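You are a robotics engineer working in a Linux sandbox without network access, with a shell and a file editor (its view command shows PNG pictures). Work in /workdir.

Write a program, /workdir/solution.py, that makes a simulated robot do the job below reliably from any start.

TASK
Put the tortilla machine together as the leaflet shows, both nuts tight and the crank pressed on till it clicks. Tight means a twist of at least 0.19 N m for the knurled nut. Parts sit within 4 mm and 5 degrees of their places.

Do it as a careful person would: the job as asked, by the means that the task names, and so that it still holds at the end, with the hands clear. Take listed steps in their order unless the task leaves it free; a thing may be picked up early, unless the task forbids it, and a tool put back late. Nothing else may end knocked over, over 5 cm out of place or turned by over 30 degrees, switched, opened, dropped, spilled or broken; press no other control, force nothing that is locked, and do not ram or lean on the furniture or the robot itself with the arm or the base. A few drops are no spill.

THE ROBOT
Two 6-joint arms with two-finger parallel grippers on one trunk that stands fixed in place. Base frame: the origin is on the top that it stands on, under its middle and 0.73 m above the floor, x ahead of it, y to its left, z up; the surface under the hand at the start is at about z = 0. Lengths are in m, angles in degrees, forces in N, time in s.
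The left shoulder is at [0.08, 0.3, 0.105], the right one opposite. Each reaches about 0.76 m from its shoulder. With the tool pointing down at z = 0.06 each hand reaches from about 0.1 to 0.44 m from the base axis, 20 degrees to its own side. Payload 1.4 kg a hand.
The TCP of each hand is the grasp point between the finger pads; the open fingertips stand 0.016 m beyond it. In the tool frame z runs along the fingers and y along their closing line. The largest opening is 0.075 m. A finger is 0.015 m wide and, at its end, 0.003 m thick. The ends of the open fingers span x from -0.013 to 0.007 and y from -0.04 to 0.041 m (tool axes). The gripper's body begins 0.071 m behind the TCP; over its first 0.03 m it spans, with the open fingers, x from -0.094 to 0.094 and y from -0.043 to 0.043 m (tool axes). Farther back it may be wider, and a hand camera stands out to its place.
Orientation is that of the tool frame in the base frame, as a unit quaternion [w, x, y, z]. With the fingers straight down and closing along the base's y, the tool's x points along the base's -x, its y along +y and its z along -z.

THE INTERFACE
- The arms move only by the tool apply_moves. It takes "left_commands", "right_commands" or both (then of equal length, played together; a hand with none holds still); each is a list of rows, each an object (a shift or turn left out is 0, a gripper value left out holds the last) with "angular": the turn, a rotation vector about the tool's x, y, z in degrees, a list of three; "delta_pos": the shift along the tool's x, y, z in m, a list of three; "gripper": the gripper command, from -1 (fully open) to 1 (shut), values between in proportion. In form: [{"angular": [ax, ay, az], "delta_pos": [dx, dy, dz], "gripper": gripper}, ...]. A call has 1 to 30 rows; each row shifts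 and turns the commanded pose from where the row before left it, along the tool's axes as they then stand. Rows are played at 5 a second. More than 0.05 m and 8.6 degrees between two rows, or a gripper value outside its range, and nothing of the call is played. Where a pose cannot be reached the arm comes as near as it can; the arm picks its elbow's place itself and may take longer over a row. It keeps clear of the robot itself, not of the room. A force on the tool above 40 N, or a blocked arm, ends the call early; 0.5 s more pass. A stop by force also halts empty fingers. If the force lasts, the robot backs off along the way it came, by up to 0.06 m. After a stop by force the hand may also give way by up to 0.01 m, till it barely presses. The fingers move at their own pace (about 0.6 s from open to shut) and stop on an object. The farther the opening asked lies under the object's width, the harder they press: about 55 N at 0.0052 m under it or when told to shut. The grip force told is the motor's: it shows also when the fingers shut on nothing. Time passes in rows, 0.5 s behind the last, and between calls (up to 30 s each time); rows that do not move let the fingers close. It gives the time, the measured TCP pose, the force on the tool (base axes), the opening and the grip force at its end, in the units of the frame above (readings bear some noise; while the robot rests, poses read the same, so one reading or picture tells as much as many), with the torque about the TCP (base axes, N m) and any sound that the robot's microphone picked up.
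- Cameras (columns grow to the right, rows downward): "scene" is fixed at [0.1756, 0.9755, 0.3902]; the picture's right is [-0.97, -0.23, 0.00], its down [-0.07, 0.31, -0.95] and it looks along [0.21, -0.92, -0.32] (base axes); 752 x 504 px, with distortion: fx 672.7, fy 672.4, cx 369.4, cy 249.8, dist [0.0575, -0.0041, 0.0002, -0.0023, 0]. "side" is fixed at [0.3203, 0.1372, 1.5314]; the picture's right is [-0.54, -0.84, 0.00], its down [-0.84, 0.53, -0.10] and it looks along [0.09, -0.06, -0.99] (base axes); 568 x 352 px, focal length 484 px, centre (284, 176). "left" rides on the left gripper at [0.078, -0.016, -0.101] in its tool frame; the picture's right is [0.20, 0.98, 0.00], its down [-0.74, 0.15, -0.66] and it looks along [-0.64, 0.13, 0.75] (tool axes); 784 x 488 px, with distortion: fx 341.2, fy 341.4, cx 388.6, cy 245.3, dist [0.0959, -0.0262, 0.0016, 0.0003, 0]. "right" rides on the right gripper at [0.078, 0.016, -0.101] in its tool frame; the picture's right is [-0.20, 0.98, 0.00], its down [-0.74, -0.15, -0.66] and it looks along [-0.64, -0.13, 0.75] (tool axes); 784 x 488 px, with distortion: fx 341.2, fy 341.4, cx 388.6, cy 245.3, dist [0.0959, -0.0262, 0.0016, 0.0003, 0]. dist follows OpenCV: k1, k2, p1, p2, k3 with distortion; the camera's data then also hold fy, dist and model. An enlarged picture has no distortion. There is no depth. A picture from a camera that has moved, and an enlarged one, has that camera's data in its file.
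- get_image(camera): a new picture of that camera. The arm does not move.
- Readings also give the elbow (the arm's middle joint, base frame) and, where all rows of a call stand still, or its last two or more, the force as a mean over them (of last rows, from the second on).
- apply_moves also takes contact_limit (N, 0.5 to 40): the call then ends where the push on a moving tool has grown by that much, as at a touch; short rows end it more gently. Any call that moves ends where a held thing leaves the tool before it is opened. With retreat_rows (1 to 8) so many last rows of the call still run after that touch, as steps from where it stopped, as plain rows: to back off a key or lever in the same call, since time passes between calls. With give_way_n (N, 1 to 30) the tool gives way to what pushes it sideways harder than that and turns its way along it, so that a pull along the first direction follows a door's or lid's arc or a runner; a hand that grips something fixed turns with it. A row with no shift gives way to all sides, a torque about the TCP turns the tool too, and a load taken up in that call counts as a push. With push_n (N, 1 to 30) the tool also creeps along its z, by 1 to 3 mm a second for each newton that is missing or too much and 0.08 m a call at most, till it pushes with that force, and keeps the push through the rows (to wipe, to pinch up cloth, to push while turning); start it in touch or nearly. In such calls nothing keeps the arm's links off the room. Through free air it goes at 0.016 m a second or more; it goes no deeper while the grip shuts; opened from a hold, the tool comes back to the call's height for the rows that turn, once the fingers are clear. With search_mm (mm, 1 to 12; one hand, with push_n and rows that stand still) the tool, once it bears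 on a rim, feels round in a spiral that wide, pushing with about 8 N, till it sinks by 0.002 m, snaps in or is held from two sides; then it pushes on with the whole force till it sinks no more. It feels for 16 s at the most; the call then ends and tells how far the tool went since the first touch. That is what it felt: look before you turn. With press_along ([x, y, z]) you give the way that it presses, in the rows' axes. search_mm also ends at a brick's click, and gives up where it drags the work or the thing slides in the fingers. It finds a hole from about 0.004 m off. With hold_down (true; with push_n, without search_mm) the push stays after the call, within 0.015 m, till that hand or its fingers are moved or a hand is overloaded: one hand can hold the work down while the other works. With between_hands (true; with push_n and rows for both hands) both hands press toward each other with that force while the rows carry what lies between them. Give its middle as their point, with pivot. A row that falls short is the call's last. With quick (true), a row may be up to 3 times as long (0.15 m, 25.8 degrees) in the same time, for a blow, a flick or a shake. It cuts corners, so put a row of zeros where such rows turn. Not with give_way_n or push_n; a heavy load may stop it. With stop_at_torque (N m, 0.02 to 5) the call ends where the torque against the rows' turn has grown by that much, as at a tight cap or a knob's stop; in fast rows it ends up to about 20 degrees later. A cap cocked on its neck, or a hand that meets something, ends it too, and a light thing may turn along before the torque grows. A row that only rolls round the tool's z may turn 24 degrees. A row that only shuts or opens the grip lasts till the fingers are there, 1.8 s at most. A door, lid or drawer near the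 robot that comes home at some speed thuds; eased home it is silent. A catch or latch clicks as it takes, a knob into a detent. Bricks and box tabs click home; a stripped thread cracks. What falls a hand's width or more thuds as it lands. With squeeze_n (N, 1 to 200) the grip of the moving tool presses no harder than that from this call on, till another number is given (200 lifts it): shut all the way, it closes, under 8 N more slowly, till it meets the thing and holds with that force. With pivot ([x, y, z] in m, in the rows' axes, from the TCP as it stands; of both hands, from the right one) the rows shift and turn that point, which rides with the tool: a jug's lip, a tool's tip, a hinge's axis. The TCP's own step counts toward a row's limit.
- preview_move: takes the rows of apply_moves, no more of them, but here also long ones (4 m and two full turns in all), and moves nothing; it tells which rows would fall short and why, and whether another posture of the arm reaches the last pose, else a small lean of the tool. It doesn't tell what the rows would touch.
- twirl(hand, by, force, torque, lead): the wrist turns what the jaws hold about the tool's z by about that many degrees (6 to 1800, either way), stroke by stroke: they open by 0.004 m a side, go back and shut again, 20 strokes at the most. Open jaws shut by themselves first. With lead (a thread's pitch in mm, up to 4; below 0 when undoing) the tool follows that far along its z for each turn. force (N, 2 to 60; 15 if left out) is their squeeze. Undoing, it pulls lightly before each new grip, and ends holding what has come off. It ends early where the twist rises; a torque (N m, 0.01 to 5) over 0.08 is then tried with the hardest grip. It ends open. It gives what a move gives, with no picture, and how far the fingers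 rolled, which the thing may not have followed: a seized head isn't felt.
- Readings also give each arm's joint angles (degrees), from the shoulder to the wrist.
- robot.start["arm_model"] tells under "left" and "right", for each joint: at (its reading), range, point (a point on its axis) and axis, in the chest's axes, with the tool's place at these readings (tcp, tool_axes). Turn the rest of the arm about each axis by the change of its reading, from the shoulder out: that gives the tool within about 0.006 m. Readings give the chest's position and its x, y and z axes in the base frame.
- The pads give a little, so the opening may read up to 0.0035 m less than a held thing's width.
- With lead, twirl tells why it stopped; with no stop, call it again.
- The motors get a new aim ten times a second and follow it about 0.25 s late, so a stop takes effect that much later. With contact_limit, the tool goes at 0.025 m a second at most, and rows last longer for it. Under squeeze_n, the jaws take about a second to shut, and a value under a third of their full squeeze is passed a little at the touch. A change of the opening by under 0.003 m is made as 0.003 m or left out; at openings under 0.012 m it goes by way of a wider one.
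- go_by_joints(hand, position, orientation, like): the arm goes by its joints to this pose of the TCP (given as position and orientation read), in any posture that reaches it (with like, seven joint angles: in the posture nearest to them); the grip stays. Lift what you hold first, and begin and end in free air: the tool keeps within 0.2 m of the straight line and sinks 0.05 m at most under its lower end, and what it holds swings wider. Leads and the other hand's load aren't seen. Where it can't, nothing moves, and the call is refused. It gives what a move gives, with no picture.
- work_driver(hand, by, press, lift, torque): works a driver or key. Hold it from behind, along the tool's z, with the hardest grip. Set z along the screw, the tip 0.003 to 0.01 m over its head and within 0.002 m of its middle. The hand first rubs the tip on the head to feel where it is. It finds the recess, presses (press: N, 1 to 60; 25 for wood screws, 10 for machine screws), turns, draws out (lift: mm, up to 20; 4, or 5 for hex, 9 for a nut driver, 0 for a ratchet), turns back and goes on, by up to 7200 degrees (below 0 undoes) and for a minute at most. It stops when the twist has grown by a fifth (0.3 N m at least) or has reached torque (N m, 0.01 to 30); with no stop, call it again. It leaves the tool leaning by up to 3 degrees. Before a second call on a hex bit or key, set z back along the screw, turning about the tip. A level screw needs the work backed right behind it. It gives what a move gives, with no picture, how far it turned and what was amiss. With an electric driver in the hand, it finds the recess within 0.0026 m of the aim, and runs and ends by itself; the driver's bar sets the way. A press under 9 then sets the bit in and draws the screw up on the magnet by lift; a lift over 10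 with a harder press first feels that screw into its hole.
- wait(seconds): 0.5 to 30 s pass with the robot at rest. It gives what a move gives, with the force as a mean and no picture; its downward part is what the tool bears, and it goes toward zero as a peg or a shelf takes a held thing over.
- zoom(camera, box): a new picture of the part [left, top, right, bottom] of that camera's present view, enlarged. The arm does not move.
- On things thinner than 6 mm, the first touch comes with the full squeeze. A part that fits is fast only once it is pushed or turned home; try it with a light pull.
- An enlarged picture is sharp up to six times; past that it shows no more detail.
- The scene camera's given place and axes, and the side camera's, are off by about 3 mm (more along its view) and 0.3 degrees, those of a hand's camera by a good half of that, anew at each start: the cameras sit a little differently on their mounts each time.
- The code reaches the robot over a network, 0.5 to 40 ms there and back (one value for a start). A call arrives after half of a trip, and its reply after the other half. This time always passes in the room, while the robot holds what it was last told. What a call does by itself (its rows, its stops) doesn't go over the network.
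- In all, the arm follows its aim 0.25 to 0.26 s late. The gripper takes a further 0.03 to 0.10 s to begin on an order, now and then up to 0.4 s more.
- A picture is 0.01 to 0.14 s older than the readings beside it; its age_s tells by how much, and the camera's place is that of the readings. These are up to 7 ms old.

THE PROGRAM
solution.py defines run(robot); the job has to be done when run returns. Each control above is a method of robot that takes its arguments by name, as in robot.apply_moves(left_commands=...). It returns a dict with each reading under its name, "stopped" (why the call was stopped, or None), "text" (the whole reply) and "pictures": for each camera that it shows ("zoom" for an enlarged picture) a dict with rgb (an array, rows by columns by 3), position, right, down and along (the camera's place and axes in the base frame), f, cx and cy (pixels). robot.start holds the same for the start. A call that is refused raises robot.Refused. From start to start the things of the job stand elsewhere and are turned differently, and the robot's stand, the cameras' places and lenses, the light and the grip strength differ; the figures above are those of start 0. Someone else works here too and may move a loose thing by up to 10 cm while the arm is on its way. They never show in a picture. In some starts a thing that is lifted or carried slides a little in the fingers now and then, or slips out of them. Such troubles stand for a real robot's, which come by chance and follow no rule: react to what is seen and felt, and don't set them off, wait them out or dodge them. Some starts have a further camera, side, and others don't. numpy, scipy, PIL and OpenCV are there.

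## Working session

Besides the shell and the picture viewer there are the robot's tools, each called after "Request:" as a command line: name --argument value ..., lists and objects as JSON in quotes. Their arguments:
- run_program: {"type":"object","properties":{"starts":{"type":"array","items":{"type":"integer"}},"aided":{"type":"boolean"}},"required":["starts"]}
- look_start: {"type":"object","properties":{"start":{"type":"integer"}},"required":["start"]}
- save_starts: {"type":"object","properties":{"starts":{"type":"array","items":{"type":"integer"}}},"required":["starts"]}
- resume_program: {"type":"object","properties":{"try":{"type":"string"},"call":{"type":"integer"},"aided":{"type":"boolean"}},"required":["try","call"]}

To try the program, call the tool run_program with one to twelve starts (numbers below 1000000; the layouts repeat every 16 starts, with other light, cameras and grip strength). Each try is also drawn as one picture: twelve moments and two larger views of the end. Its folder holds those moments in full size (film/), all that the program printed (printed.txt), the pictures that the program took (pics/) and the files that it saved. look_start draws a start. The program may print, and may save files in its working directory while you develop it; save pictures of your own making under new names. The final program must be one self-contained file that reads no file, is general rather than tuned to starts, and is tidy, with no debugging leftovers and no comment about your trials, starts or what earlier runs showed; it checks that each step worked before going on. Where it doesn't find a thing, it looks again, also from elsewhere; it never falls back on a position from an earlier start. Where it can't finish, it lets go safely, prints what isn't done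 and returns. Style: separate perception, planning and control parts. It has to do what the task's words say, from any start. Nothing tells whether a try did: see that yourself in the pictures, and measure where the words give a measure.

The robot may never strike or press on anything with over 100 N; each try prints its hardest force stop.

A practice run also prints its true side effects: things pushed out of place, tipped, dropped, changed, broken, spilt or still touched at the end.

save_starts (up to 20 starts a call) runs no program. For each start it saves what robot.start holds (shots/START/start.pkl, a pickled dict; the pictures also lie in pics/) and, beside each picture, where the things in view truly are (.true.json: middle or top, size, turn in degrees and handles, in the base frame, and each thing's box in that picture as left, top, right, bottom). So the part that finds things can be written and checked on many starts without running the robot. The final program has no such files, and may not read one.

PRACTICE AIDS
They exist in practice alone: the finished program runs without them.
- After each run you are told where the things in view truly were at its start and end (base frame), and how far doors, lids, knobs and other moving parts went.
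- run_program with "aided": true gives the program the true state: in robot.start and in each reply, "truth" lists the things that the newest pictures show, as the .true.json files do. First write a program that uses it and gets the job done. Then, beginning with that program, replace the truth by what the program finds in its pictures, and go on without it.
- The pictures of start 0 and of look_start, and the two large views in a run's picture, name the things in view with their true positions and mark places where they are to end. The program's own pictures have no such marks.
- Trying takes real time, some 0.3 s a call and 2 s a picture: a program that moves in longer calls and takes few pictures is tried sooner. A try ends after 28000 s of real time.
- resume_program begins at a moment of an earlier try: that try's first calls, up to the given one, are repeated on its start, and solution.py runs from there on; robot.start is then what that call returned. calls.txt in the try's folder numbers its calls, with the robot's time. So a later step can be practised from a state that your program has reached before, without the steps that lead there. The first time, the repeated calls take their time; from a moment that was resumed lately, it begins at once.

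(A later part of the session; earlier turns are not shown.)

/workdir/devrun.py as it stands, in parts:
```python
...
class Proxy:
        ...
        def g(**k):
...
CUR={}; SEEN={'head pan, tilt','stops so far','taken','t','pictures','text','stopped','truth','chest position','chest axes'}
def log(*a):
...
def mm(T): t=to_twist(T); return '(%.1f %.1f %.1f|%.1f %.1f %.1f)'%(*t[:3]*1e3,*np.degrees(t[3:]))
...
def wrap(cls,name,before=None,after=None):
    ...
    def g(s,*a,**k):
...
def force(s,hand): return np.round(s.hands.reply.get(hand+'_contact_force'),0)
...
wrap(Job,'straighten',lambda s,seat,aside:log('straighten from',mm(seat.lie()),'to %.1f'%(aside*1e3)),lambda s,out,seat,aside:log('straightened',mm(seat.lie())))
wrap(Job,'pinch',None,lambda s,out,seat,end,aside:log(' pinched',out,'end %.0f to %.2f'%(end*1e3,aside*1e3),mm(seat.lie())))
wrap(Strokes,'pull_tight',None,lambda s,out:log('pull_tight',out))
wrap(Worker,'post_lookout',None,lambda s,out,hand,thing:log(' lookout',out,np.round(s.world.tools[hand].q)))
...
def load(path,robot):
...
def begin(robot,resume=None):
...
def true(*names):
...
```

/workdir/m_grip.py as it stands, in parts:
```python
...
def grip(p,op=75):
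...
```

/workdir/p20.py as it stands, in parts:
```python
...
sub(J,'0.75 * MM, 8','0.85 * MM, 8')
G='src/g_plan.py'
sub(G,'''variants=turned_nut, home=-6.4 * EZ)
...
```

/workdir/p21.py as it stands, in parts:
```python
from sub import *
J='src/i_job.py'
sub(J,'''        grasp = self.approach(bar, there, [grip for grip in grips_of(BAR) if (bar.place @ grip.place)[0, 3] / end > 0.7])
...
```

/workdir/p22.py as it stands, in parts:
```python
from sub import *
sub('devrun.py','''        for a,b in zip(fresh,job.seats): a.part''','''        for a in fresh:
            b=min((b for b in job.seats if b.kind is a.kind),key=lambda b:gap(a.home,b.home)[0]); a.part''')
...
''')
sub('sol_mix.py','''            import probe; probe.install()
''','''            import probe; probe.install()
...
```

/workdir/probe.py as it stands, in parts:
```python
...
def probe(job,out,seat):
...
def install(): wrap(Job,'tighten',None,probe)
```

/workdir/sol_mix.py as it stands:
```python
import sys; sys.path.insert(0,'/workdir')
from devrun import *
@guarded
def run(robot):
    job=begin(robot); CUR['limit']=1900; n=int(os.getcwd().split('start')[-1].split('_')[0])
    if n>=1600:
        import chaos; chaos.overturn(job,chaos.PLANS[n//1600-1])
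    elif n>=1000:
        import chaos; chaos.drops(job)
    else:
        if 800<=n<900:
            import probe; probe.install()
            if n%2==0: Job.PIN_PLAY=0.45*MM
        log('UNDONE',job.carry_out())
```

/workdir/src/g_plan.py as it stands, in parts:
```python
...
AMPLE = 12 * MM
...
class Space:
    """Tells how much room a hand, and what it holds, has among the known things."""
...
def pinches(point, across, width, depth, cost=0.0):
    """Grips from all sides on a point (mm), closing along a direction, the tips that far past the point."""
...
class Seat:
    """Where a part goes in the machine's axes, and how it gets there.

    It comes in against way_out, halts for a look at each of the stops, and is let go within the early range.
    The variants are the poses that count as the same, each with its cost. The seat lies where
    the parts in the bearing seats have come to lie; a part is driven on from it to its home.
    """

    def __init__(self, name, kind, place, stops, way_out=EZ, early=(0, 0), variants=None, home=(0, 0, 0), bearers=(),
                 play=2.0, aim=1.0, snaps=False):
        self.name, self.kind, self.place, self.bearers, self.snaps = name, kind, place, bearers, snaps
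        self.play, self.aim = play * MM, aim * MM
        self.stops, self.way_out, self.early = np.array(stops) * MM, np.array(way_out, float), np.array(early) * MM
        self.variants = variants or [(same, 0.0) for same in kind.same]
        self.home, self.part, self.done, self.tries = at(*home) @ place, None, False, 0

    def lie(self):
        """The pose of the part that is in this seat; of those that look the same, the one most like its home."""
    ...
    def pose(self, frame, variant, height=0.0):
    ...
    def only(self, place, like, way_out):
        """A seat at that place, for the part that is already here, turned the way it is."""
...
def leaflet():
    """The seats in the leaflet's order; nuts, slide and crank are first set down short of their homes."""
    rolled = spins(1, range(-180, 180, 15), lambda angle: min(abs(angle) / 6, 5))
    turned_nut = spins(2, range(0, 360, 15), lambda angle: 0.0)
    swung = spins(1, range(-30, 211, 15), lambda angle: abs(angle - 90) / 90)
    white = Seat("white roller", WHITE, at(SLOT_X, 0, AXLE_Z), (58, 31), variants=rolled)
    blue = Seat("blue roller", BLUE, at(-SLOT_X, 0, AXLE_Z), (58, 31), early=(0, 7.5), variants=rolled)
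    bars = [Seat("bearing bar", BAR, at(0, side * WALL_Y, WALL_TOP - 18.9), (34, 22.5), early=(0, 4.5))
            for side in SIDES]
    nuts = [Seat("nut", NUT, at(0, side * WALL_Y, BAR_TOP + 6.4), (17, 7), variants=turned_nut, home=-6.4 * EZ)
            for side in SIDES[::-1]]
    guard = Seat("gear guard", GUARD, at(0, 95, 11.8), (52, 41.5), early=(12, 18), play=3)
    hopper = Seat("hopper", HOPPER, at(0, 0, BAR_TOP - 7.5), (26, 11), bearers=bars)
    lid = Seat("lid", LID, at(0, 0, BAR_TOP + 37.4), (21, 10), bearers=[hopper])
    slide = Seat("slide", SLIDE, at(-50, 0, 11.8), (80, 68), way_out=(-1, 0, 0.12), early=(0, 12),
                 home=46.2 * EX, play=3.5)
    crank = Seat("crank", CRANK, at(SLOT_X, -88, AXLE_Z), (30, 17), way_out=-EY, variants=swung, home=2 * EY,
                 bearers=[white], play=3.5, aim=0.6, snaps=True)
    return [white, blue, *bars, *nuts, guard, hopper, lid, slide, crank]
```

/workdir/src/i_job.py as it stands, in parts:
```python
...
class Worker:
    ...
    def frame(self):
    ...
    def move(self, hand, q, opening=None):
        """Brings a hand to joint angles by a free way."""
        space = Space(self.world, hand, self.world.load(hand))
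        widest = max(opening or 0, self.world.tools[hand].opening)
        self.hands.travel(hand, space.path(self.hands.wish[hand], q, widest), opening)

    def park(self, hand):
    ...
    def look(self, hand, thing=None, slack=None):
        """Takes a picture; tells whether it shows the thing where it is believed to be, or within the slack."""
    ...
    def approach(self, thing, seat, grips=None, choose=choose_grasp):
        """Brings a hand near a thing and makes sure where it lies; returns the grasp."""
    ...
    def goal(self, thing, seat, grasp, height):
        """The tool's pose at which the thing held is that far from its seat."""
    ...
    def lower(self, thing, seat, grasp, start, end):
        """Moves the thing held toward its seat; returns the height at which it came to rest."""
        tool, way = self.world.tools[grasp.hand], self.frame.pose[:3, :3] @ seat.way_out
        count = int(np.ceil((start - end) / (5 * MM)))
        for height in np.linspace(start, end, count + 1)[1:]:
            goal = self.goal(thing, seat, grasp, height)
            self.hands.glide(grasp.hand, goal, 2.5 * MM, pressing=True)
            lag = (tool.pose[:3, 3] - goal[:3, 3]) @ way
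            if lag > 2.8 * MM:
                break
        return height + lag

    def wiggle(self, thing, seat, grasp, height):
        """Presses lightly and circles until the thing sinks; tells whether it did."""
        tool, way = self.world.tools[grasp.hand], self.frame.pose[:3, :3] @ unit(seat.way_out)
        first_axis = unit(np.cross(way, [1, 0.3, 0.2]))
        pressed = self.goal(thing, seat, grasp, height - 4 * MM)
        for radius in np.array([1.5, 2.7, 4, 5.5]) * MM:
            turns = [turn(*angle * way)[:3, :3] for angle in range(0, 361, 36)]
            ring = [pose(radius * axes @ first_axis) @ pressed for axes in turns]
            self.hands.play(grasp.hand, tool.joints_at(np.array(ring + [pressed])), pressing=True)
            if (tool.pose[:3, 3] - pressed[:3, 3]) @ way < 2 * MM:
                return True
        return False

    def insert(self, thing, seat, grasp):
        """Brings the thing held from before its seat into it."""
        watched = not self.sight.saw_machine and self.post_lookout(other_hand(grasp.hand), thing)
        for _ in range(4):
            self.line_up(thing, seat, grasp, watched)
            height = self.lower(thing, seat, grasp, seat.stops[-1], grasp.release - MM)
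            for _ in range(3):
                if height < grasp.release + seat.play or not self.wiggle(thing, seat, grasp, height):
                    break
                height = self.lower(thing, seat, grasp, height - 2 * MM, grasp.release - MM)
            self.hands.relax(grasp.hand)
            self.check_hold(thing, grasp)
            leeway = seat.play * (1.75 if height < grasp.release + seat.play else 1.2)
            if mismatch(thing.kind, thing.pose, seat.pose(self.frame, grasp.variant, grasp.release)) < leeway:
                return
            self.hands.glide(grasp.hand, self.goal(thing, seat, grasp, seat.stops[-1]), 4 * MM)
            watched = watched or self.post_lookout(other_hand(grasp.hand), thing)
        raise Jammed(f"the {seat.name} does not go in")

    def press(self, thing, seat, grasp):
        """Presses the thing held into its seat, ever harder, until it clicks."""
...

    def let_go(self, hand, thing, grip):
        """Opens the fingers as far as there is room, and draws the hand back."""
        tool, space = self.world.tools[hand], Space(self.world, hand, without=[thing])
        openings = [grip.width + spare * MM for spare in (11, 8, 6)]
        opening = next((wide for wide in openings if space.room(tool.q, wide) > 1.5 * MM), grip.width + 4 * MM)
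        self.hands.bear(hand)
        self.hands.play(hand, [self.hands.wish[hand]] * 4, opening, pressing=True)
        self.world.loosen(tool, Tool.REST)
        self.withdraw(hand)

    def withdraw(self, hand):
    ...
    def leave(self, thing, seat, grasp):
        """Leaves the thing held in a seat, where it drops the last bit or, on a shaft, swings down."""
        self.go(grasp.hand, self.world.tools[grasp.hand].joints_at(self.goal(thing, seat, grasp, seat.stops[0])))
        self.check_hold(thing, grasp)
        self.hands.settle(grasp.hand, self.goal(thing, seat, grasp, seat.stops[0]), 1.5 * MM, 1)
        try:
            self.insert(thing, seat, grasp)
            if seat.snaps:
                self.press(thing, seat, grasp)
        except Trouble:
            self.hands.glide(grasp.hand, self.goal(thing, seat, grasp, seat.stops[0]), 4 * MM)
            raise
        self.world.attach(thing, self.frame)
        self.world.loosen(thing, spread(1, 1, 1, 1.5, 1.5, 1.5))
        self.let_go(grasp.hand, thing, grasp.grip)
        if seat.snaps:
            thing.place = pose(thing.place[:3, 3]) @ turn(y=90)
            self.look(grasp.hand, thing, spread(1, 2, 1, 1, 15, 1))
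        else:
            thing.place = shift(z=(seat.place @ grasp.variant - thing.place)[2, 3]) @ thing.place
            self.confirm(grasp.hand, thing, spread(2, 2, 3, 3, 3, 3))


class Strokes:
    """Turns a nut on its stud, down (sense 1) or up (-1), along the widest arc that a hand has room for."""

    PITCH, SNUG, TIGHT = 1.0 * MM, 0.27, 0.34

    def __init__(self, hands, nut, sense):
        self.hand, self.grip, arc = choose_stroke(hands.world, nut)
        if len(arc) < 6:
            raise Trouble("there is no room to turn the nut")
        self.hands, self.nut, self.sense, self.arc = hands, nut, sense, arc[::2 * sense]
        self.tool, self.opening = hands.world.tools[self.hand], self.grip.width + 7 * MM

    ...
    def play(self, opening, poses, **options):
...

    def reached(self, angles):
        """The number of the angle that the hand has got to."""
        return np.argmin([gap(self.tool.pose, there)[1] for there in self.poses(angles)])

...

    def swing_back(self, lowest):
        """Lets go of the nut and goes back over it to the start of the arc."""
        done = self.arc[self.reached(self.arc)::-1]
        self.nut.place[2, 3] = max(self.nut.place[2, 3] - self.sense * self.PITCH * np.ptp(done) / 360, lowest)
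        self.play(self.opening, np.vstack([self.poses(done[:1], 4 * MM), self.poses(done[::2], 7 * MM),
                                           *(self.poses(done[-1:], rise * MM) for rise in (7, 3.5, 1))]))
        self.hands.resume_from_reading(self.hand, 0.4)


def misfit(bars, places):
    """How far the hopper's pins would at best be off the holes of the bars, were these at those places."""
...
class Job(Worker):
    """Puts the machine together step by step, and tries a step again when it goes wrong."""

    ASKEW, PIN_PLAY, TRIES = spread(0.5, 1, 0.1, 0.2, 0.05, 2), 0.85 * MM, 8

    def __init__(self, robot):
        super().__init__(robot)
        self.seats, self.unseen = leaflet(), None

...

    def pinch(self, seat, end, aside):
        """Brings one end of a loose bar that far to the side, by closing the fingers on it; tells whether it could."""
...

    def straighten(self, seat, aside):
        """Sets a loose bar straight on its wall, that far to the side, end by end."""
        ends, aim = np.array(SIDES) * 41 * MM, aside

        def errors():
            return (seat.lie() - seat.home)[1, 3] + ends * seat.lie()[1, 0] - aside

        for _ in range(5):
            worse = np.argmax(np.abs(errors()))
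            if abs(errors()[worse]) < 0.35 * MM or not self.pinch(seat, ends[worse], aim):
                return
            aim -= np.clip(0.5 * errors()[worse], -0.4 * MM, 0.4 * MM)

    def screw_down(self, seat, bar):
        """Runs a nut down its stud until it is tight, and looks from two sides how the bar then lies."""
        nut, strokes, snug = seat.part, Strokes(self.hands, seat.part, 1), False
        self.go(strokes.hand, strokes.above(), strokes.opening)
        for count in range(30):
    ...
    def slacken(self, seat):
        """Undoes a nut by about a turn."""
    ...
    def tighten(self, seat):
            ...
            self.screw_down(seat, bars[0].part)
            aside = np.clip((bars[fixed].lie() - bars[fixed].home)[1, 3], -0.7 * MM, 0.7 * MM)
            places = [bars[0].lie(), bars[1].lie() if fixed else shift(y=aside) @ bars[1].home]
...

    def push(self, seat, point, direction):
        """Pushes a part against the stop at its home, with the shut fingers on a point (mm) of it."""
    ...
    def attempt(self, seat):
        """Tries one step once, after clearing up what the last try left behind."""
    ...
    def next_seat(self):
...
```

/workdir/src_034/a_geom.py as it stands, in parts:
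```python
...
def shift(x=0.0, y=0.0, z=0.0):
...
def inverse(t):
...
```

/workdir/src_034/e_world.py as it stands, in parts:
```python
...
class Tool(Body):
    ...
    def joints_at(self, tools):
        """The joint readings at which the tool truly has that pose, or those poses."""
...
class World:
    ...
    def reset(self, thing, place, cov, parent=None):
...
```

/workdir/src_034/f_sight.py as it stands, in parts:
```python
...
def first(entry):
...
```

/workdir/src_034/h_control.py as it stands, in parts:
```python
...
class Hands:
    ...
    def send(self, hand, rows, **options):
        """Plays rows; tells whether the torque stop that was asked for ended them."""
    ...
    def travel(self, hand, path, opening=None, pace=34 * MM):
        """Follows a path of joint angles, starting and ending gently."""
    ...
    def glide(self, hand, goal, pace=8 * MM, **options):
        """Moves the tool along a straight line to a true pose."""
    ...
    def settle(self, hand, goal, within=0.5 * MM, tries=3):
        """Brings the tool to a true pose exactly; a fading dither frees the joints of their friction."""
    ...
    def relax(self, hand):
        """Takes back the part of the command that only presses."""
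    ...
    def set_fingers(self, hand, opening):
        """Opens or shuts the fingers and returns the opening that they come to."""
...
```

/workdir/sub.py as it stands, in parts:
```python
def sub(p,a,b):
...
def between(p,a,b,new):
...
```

```bash
cd /workdir && cat > p23.py <<'EOF'
from sub import *
J='src/i_job.py'; G='src/g_plan.py'
between(J,'''    def reached(self, angles):''','''    def swing_back''','''    def reached(self):
        """The number of the arc's angle that the hand has got to."""
        return np.argmin([gap(self.tool.pose, there)[1] for there in self.poses(self.arc)])

    def turn(self):
        """Grips the nut and turns it briskly; tells whether it seemed to have got snug."""
        return self.play(0.0, self.poses(self.arc[1:]), **({"stop_at_torque": self.SNUG} if self.sense > 0 else {}))

    def pull(self):
        """Twists the nut held slowly, in rows that only turn about its axis; tells whether it held out as tight."""
        self.hands.relax(self.hand)
        axis, room = shift(*self.nut.pose[:2, 3]), self.arc[self.reached()] - self.arc[-1]
        poses = [axis @ turn(z=-angle) @ inverse(axis) @ self.tool.pose for angle in range(2, np.clip(room, 3, 32))]
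        rows = self.hands.rows(self.hand, self.tool.joints_at(np.array(poses)))
        return self.hands.send(self.hand, rows, stop_at_torque=self.TIGHT)

    def pull_tight(self):
        """Grips the nut and pulls until it has held out twice running; tells whether it came to that."""
        self.hands.set_fingers(self.hand, 0.0)
        return (self.pull() or self.pull()) and self.pull()

''')
sub(J,'self.arc[self.reached(self.arc)::-1]','self.arc[self.reached()::-1]')
sub(J,'0.27, 0.34','0.27, 0.32')
sub(J,'''        """Brings a hand to joint angles by a free way."""
        space = Space(self.world, hand, self.world.load(hand))
        widest = max(opening or 0, self.world.tools[hand].opening)
        self.hands.travel(hand, space.path(self.hands.wish[hand], q, widest), opening)
''','''        """Brings a hand to joint angles by a free way; one that is hemmed in draws back first."""
        space = Space(self.world, hand, self.world.load(hand))
        widest = max(opening or 0, self.world.tools[hand].opening)
        try:
            path = space.path(self.hands.wish[hand], q, widest)
        except Trouble:
            if space.room(self.hands.wish[hand], widest) > AMPLE / 2:
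                raise
            self.withdraw(hand)
            path = space.path(self.hands.wish[hand], q, widest)
        self.hands.travel(hand, path, opening)
''')
sub(J,'count = int(np.ceil((start - end) / (5 * MM)))','count = max(1, int(np.ceil((start - end) / (5 * MM))))')
sub(J,'''        pressed = self.goal(thing, seat, grasp, height - 4 * MM)
''','''        pressed = self.goal(thing, seat, grasp, height - 4 * MM)
        sunk = self.goal(thing, seat, grasp, max(height - 2 * MM, grasp.release + 0.5 * MM))
''')
sub(J,'if (tool.pose[:3, 3] - pressed[:3, 3]) @ way < 2 * MM:','if (tool.pose - sunk)[:3, 3] @ way < 0:')
sub(J,'if height < grasp.release + seat.play or not','if height < grasp.release + seat.short or not')
sub(J,'leeway = seat.play * (1.75 if height < grasp.release + seat.play else 1.2)','leeway = 1.75 * seat.play if height < grasp.release + seat.short else 1.2 * seat.short')
sub(G,'play=2.0, aim=1.0, snaps=False):','play=2.0, aim=1.0, short=None, snaps=False):')
sub(G,'self.play, self.aim = play * MM, aim * MM','self.play, self.aim, self.short = play * MM, aim * MM, (short or play) * MM')
sub(G,'''    It comes in against way_out, halts for a look at each of the stops, and is let go within the early range.
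''','''    It comes in against way_out, halts for a look at each of the stops, and is let go within the early range.
    It may be off by the play, is lined up to within the aim, and counts as in when it stops no more than short.
''')
sub(G,'''variants=turned_nut, home=-6.4 * EZ)
            for side in SIDES[::-1]]''','''variants=turned_nut, home=-6.4 * EZ,
                 short=0.9) for side in SIDES[::-1]]''')
EOF
python p23.py && python -c "import devrun" && python t14.py 3 2>&1 | tail -5
```

```text
  hopper       l c2.5 rel0.0 w3 at [-35 -12  48] z [ 0.  -0.6 -0.8] [ 0.  -0.6 -0.8] sl 31 35 room 12.0 12.0 over -84 2 0s
  lid          r c0.9 rel0.0 w25 at [ 1  5 35] z [ 0.4 -0.3 -0.9] [ 0.1  0.5 -0.9] sl 58 20 room 12.0 12.0 over -12 3 0s
  slide        r c0.0 rel0.0 w6 at [-59  -2  28] z [-0.  0. -1.] [ 0.  0. -1.] sl 33 15 room 12.0 10.0 over -218 3 0s
  push         l c2.8 rel0.0 w0 at [-73  -1  28] z [ 0.5 -0.1 -0.8] [ 0.5 -0.1 -0.8] sl 39 40 room 12.0 12.0 over -292  0s
  crank        r c2.0 rel0.0 w5 at [ 21 -23  10] z [-0.2 -0.  -1. ] [ 0.1  0.  -1. ] sl 23 10 room 3.9 9.5 over -66 3 0s
```

```bash
cd /workdir && grep -E "DONE|FAILED" runs/036_start812/log.txt | head -8 | cut -c1-80; cat > solution.py <<'EOF'
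import sys; sys.path.insert(0,'/workdir')
from devrun import *
@guarded
def run(robot):
    job=begin(robot,('036_start812',CALL)); CUR['limit']=1900
    import probe; probe.install(); Job.PIN_PLAY=0.2*MM
    for _ in range(3):
        if job.next_seat().kind is NUT: job.attempt(job.next_seat())
    true('bar','nut')
EOF
C=$(grep "DONE nut" runs/036_start812/log.txt | head -1 | sed 's/^\[\([0-9]*\) .*/\1/'); sed -i "s/CALL/$C/" solution.py; echo $C
```

```text
[70 119s] DONE white roller (23.4 0.5 81.4|-0.3 0.0 0.3)
[102 166s] DONE blue roller (-24.3 0.5 79.9|1.4 0.1 0.4)
[132 208s] DONE bearing bar (-0.6 -67.5 87.5|0.9 0.7 0.7)
[161 245s] DONE bearing bar (-1.1 68.8 88.1|2.1 0.6 0.2)
[255 444s] DONE nut (-0.3 68.2 113.6|0.7 -0.4 44.2)
[330 661s] FAILED nut (0.3 -67.4 112.8|-0.8 -0.1 164.3)
[372 786s] FAILED nut (0.0 -67.9 113.6|-0.6 -0.1 164.5)
[391 816s] FAILED nut (-0.0 -68.0 113.1|-0.4 -0.2 164.3)
255
```

Request:
resume_program --try "036_start812" --call 255 --aided true

```text
start 812: the program ran to its end; ended at 924 s after 275 calls; force stops 0; side effects: none; picture: runs/037_start812/film.png
truly, at the start (base frame, m): tortilla machine frame middle [0.325, 0.145, 0.062], turned -90.0 degrees; white roller middle [0.375, 0.453, 0.035], turned -180.0 degrees; blue roller middle [0.295, 0.464, 0.035], turned -180.0 degrees; bearing bar middle [0.44, 0.34, 0.022], turned -90.0 degrees; bearing bar middle [0.44, 0.288, 0.022], turned -90.0 degrees; gear guard middle [0.469, 0.485, 0.058], turned 0.0 degrees; dough hopper middle [0.476, -0.136, 0.034], turned -92.0 degrees; hopper lid middle [0.438, -0.308, 0.025], turned -96.0 degrees; tortilla slide middle [0.349, -0.125, 0.023], turned -92.0 degrees; knurled nut middle [0.427, 0.387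, 0.016], turned 108.0 degrees; knurled nut middle [0.289, 0.3, 0.016], turned -90.0 degrees; machine crank middle [0.348, -0.284, 0.018], turned -2.0 degrees; parts board middle [0.404, -0.202, 0.004], turned -92.0 degrees; parts board middle [0.38, 0.415, 0.02], turned -90.0 degrees; tortilla machine leaflet middle [0.623, 0.414, 0.133], turned -89.0 degrees; pot cloth middle [0.656, -0.334, 0.222], its own corners [[0.739, -0.252, 0.134], [0.563, -0.382, 0.12], [0.57, -0.412, 0.143], [0.751, -0.277, 0.127]], 14% lying open
truly, at the end (base frame, m): tortilla machine frame middle [0.325, 0.145, 0.062], turned -90.0 degrees; white roller middle [0.348, 0.127, 0.08], turned -180.0 degrees; blue roller middle [0.301, 0.138, 0.08], turned 180.0 degrees; bearing bar middle [0.326, 0.201, 0.099], turned -90.0 degrees; bearing bar middle [0.325, 0.064, 0.099], turned -91.0 degrees; gear guard middle [0.469, 0.485, 0.058], turned 0.0 degrees; dough hopper middle [0.476, -0.136, 0.034], turned -92.0 degrees; hopper lid middle [0.438, -0.308, 0.025], turned -96.0 degrees; tortilla slide middle [0.349, -0.125, 0.023], turned -92.0 degrees; knurled nut middle [0.325, 0.065, 0.12], turned -105.0 degrees; knurled nut middle [0.325, 0.201, 0.12], turned -55.0 degrees; machine crank middle [0.348, -0.284, 0.018], turned -2.0 degrees; parts board middle [0.404, -0.202, 0.004], turned -92.0 degrees; glass cloth middle [0.665, -0.092, 0.151], its own corners [[0.763, -0.155, 0.049], [0.587, -0.017, 0.047], [0.576, -0.029, 0.05], [0.745, -0.17, 0.05]], 13% lying open; pot cloth middle [0.656, -0.334, 0.222], its own corners [[0.739, -0.252, 0.134], [0.563, -0.382, 0.12], [0.57, -0.412, 0.143], [0.751, -0.277, 0.127]], 14% lying open; parts board middle [0.38, 0.415, 0.02], turned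 -90.0 degrees
truly, parts that move: second towel arm turns from 0 (shut) to 122 (open) degrees: 77 at the start, 77 to 77 on the way, 77 at the end; third towel arm turns from 0 (shut) to 122 (open) degrees: 117 at the start, 117 to 117 on the way, 117 at the end
```

```bash
cd /workdir; grep -E "pull|PROBE|screwed|FAILED|DONE|misfit|straighten|pinched|lower|wiggle|approach|slack|TRUE|fingers|Trace|Error" runs/037_start812/log.txt | cut -c1-150
```

```text
[259 453s] approach nut left c0.7 rel0.0 w24.8 (0.0 0.1 20.7|-122.0 -122.0 -10.7) 
[262 458s]  fingers l 0.0 -> 22.2 F 54.9
[274 478s]  lower 7.0->-1.0: 2.8 [-3.  1. -1.]
[275 480s]  wiggle True
[276 481s]  lower 0.8->-1.0: -0.2 [-1.  1. -0.]
[321 604s]  fingers l 0.0 -> 22.6 F 55.2
[323 608s]  pull 30 True [0.07, 0.16, -0.02] q6 94.6 22.2
[325 610s]  pull 30 True [0.02, 0.13, -0.02] q6 94.1 22.2
[325 610s] pull_tight True
[332 620s] screwed ['(0.4 -67.5 86.8|-0.3 -0.1 0.3)', '(0.4 68.3 86.5|0.6 -0.1 0.2)']
[332 620s]  misfit 0.57
[340 641s] slackened
[340 641s] straighten from (0.4 -67.4 86.7|-0.2 -0.1 0.3) to 0.2
[344 648s] approach bearing bar left c2.2 rel0.0 w18.0 (36.9 0.0 34.3|0.0 170.0 0.0) 
[350 657s]  fingers l 0.0 -> 17.2 F 55.5
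[353 660s]  pinched True end 41 to 0.22 (0.1 -67.0 87.0|0.3 0.1 1.2)
[357 664s] approach bearing bar left c3.3 rel0.0 w18.0 (36.9 0.0 34.3|0.0 170.0 0.0) 
[363 673s]  fingers l 0.0 -> 17.2 F 55.3
[366 676s]  pinched True end 41 to -0.18 (-0.2 -67.0 87.3|0.9 0.3 0.8)
[370 679s] approach bearing bar left c2.7 rel0.0 w18.0 (36.9 0.0 34.3|0.0 170.0 0.0) 
[376 688s]  fingers l 0.0 -> 17.2 F 54.6
[379 691s]  pinched True end 41 to -0.58 (-0.7 -67.7 87.8|1.6 0.5 0.6)
[383 695s] approach bearing bar left c2.5 rel0.0 w18.0 (36.9 0.0 34.3|0.0 170.0 0.0) 
[389 704s]  fingers l 0.0 -> 17.2 F 54.6
[392 707s]  pinched True end 41 to -0.89 (-1.2 -67.4 88.1|2.2 0.7 0.4)
[396 710s] approach bearing bar left c2.7 rel0.0 w18.0 (36.9 0.0 34.3|0.0 170.0 0.0) 
[402 720s]  fingers l 0.0 -> 17.2 F 55.3
[405 722s]  pinched True end 41 to -1.29 (-1.6 -67.9 88.3|2.8 0.9 0.2)
[405 722s] straightened (-1.6 -67.9 88.3|2.8 0.9 0.2)
[414 745s]  fingers l 0.0 -> 22.2 F 54.3
[416 747s]  pull 30 True [-0.14, -0.15, -0.02] q6 102.5 22.2
[418 749s]  pull 30 True [-0.04, -0.01, -0.01] q6 101.6 22.2
[418 749s] pull_tight True
[425 759s] screwed ['(-0.4 -68.6 87.5|1.5 0.6 -0.3)', '(0.4 68.1 86.4|-0.1 -0.1 0.3)']
[425 759s]  misfit 0.95
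[433 779s] slackened
[433 779s] straighten from (-0.4 -68.5 87.4|1.4 0.6 -0.4) to 0.0
[437 787s] approach bearing bar left c2.7 rel0.0 w18.0 (36.9 0.0 34.3|0.0 170.0 0.0) 
[443 796s]  fingers l 0.0 -> 17.2 F 55.1
[446 799s]  pinched True end 41 to 0.01 (-0.9 -67.2 87.5|1.8 0.7 1.1)
[450 803s] approach bearing bar left c3.0 rel0.0 w18.0 (36.9 0.0 34.3|0.0 170.0 0.0) 
[456 812s]  fingers l 0.0 -> 17.2 F 55.1
[459 815s]  pinched True end 41 to -0.39 (-1.2 -67.1 87.8|2.3 0.9 0.8)
[463 818s] approach bearing bar left c3.1 rel0.0 w18.0 (36.9 0.0 34.3|0.0 170.0 0.0) 
[469 828s]  fingers l 0.0 -> 17.2 F 54.6
[472 831s]  pinched True end 41 to -0.79 (-1.3 -67.3 88.1|2.8 1.0 0.4)
[476 834s] approach bearing bar left c2.4 rel0.0 w18.0 (36.9 0.0 34.3|0.0 170.0 0.0) 
[482 843s]  fingers l 0.0 -> 17.2 F 54.5
[485 846s]  pinched True end 41 to -1.19 (-1.6 -68.0 88.4|3.2 1.2 -0.2)
[485 846s] straightened (-1.6 -68.0 88.4|3.2 1.2 -0.2)
[498 874s]  fingers l 0.0 -> 23.0 F 55.1
[500 879s]  pull 30 True [-0.01, -0.05, -0.02] q6 94.5 22.2
[502 881s]  pull 30 True [0.09, 0.2, -0.09] q6 93.8 22.2
[502 881s] pull_tight True
[509 891s] screwed ['(-0.5 -68.7 87.4|1.4 0.8 -0.7)', '(0.4 68.0 86.3|-0.2 -0.1 0.3)']
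[509 891s]  misfit 1.03
[513 901s] PROBE start left (-105.0, 0.12)
[515 904s]  fingers l 0.0 -> 23.0 F 54.4
[517 907s]  pull 30 True [-0.01, 0.03, -0.05] q6 94.3 22.2
[518 907s] PROBE 0.19 True hand turned 8.1 tz -0.05 -0.05 nut (-105.0, 0.12) (-105.0, 0.12)
[520 910s]  fingers l 0.0 -> 23.0 F 54.6
[522 913s]  pull 30 True [-0.17, -0.25, -0.01] q6 95.3 22.2
[523 913s] PROBE 0.25 True hand turned 7.2 tz 0.01 -0.01 nut (-105.0, 0.12) (-105.0, 0.12)
[525 916s]  fingers l 0.0 -> 23.0 F 55.0
[527 920s]  pull 30 True [0.0, 0.06, -0.04] q6 94.2 22.2
[528 920s] PROBE 0.32 True hand turned 8.6 tz -0.04 -0.04 nut (-105.0, 0.12) (-105.0, 0.12)
[530 924s] DONE nut (-0.1 -67.9 113.5|-0.4 0.8 168.1)
[530 924s]    TRUE [('bar', [326, 201, 99], -90.0, 0), ('bar', [325, 64, 99], -91.0, 0), ('nut', [325, 65, 120], -105.0, 0), ('nut', [325, 201, 120], 
```

```bash
cd /workdir && cat > p24.py <<'EOF'
from sub import *
J='src/i_job.py'; G='src/g_plan.py'
between(J,'''    def pinch(self, seat, end, aside):''','''    def screw_down''','''    def straighten(self, seat, aside):
        """Sets a loose bar straight on its wall, that far to the side, by pinching each end where it should lie."""
        bar, hands = seat.part, self.hands
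        wanted = shift((seat.lie() - seat.home)[0, 3], aside) @ seat.home @ inverse(seat.lie()) @ bar.place
        there = seat.only(seat.home, wanted, EZ)
        for end in np.array([-41, 41, -41]) * wanted[0, 0]:
            grasp = self.approach(bar, there, list(pinches((end, 0, 22.8), EY, 18, 3.5)))
            if grasp is None:
                return
            hands.glide(grasp.hand, self.frame.pose @ wanted @ grasp.grip.place, 4 * MM)
            self.look(grasp.hand, bar)
            hands.settle(grasp.hand, self.frame.pose @ wanted @ grasp.grip.place, 0.3 * MM)
            hands.set_fingers(grasp.hand, 0.0)
            self.let_go(grasp.hand, bar, grasp.grip)
            self.world.reset(bar, wanted, self.ASKEW, self.frame)

''')
between(J,'''            aside = np.clip((bars[fixed].lie()''','''    def push(self''','''            own, others = ((bar.lie() - bar.home)[1, 3] for bar in bars)
            places = [bars[0].lie(), bars[1].lie() if fixed else shift(y=own) @ bars[1].home]
            if misfit(bars, places) < self.PIN_PLAY / np.sqrt(seat.tries) or not corrections_left:
                return
            self.slacken(seat)
            self.straighten(bars[0], np.clip(others, -0.7 * MM, 0.7 * MM))

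''')
sub(J,'0.85 * MM, 8','1.0 * MM, 8')
sub(J,'''                self.press(thing, seat, grasp)
        except''','''                self.press(thing, seat, grasp)
            if seat.nudge.any():
                self.nudge(thing, seat, grasp)
        except''')
sub(J,'''    def let_go(self, hand, thing, grip):''','''    def nudge(self, thing, seat, grasp):
        """Slides the thing held sideways in its seat until it abuts."""
        beyond = pose(self.frame.pose[:3, :3] @ seat.nudge) @ self.goal(thing, seat, grasp, grasp.release)
        self.hands.glide(grasp.hand, beyond, 1.5 * MM, pressing=True)
        self.hands.relax(grasp.hand)

    def let_go(self, hand, thing, grip):''')
sub(G,'short=None, snaps=False):','short=None, nudge=(0, 0, 0), snaps=False):')
sub(G,'''        self.play, self.aim, self.short = play * MM, aim * MM, (short or play) * MM
''','''        self.play, self.aim, self.short, self.nudge = play * MM, aim * MM, (short or play) * MM, np.array(nudge) * MM
''')
sub(G,'''(34, 22.5), early=(0, 4.5))
            for side in SIDES]''','''(34, 22.5), early=(0, 4.5),
                 nudge=-3.6 * EY) for side in SIDES]''')
sub(G,'''    """The seats in the leaflet's order; nuts, slide and crank are first set down short of their homes."""''','''    """The seats in the leaflet's order.

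    Nuts, slide and crank are first set down short of their homes. Both bars are nudged the same way
    against their studs, which spaces their holes like the hopper's pins.
    """''')
sub('devrun.py','''wrap(Job,'pinch',None,lambda s,out,seat,end,aside:log(' pinched',out,'end %.0f to %.2f'%(end*1e3,aside*1e3),mm(seat.lie())))
''','''wrap(Worker,'nudge',lambda s,t,seat,g:log(' nudge from',mm(s.world.between(s.frame,t)[0])),lambda s,out,t,seat,g:log(' nudged to',mm(s.world.between(s.frame,t)[0]),force(s,g.hand)))
''')
sub('sol_mix.py','if n%2==0: Job.PIN_PLAY=0.45*MM','if n%4==0: Job.PIN_PLAY=0.25*MM')
EOF
python p24.py && sed -n '/def reset/,/^$/p' src/e_world.py && sed -n '/^def nearest_twin/,/^$/p' src/f_sight.py && cp sol_mix.py solution.py && python -c "import devrun"
```

```text
    def reset(self, thing, place, cov, parent=None):
        thing.place, thing.parent = place, parent
        self.cov[thing.cells] = 0
        self.cov[:, thing.cells] = 0
        self.loosen(thing, cov)

def nearest_twin(kind, place, like):
    """Of the poses that look the same, the one nearest to another."""
    if kind.axis is not None:
        swing = np.cross(like[:3, kind.axis], place[:3, kind.axis])
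        angle = np.arctan2(np.linalg.norm(swing), like[:3, kind.axis] @ place[:3, kind.axis])
        return pose(place[:3, 3], turn(*np.degrees(angle) * unit(swing))[:3, :3] @ like[:3, :3])
    return min((place @ same for same in kind.same), key=lambda twin: gap(twin, like)[1])
```

```bash
cd /workdir && diff -q solution.py sol_mix.py; cat sol_mix.py; wc -l src/*
```

```text
import sys; sys.path.insert(0,'/workdir')
from devrun import *
@guarded
def run(robot):
    job=begin(robot); CUR['limit']=1900; n=int(os.getcwd().split('start')[-1].split('_')[0])
    if n>=1600:
        import chaos; chaos.overturn(job,chaos.PLANS[n//1600-1])
    elif n>=1000:
        import chaos; chaos.drops(job)
    else:
        if 800<=n<900:
            import probe; probe.install()
            if n%4==0: Job.PIN_PLAY=0.25*MM
        log('UNDONE',job.carry_out())
   227 src/a_geom.py
   170 src/b_models.py
    96 src/c_kin.py
   306 src/d_vision.py
   179 src/e_world.py
   334 src/f_sight.py
   608 src/g_plan.py
   130 src/h_control.py
   674 src/i_job.py
  2724 total
```

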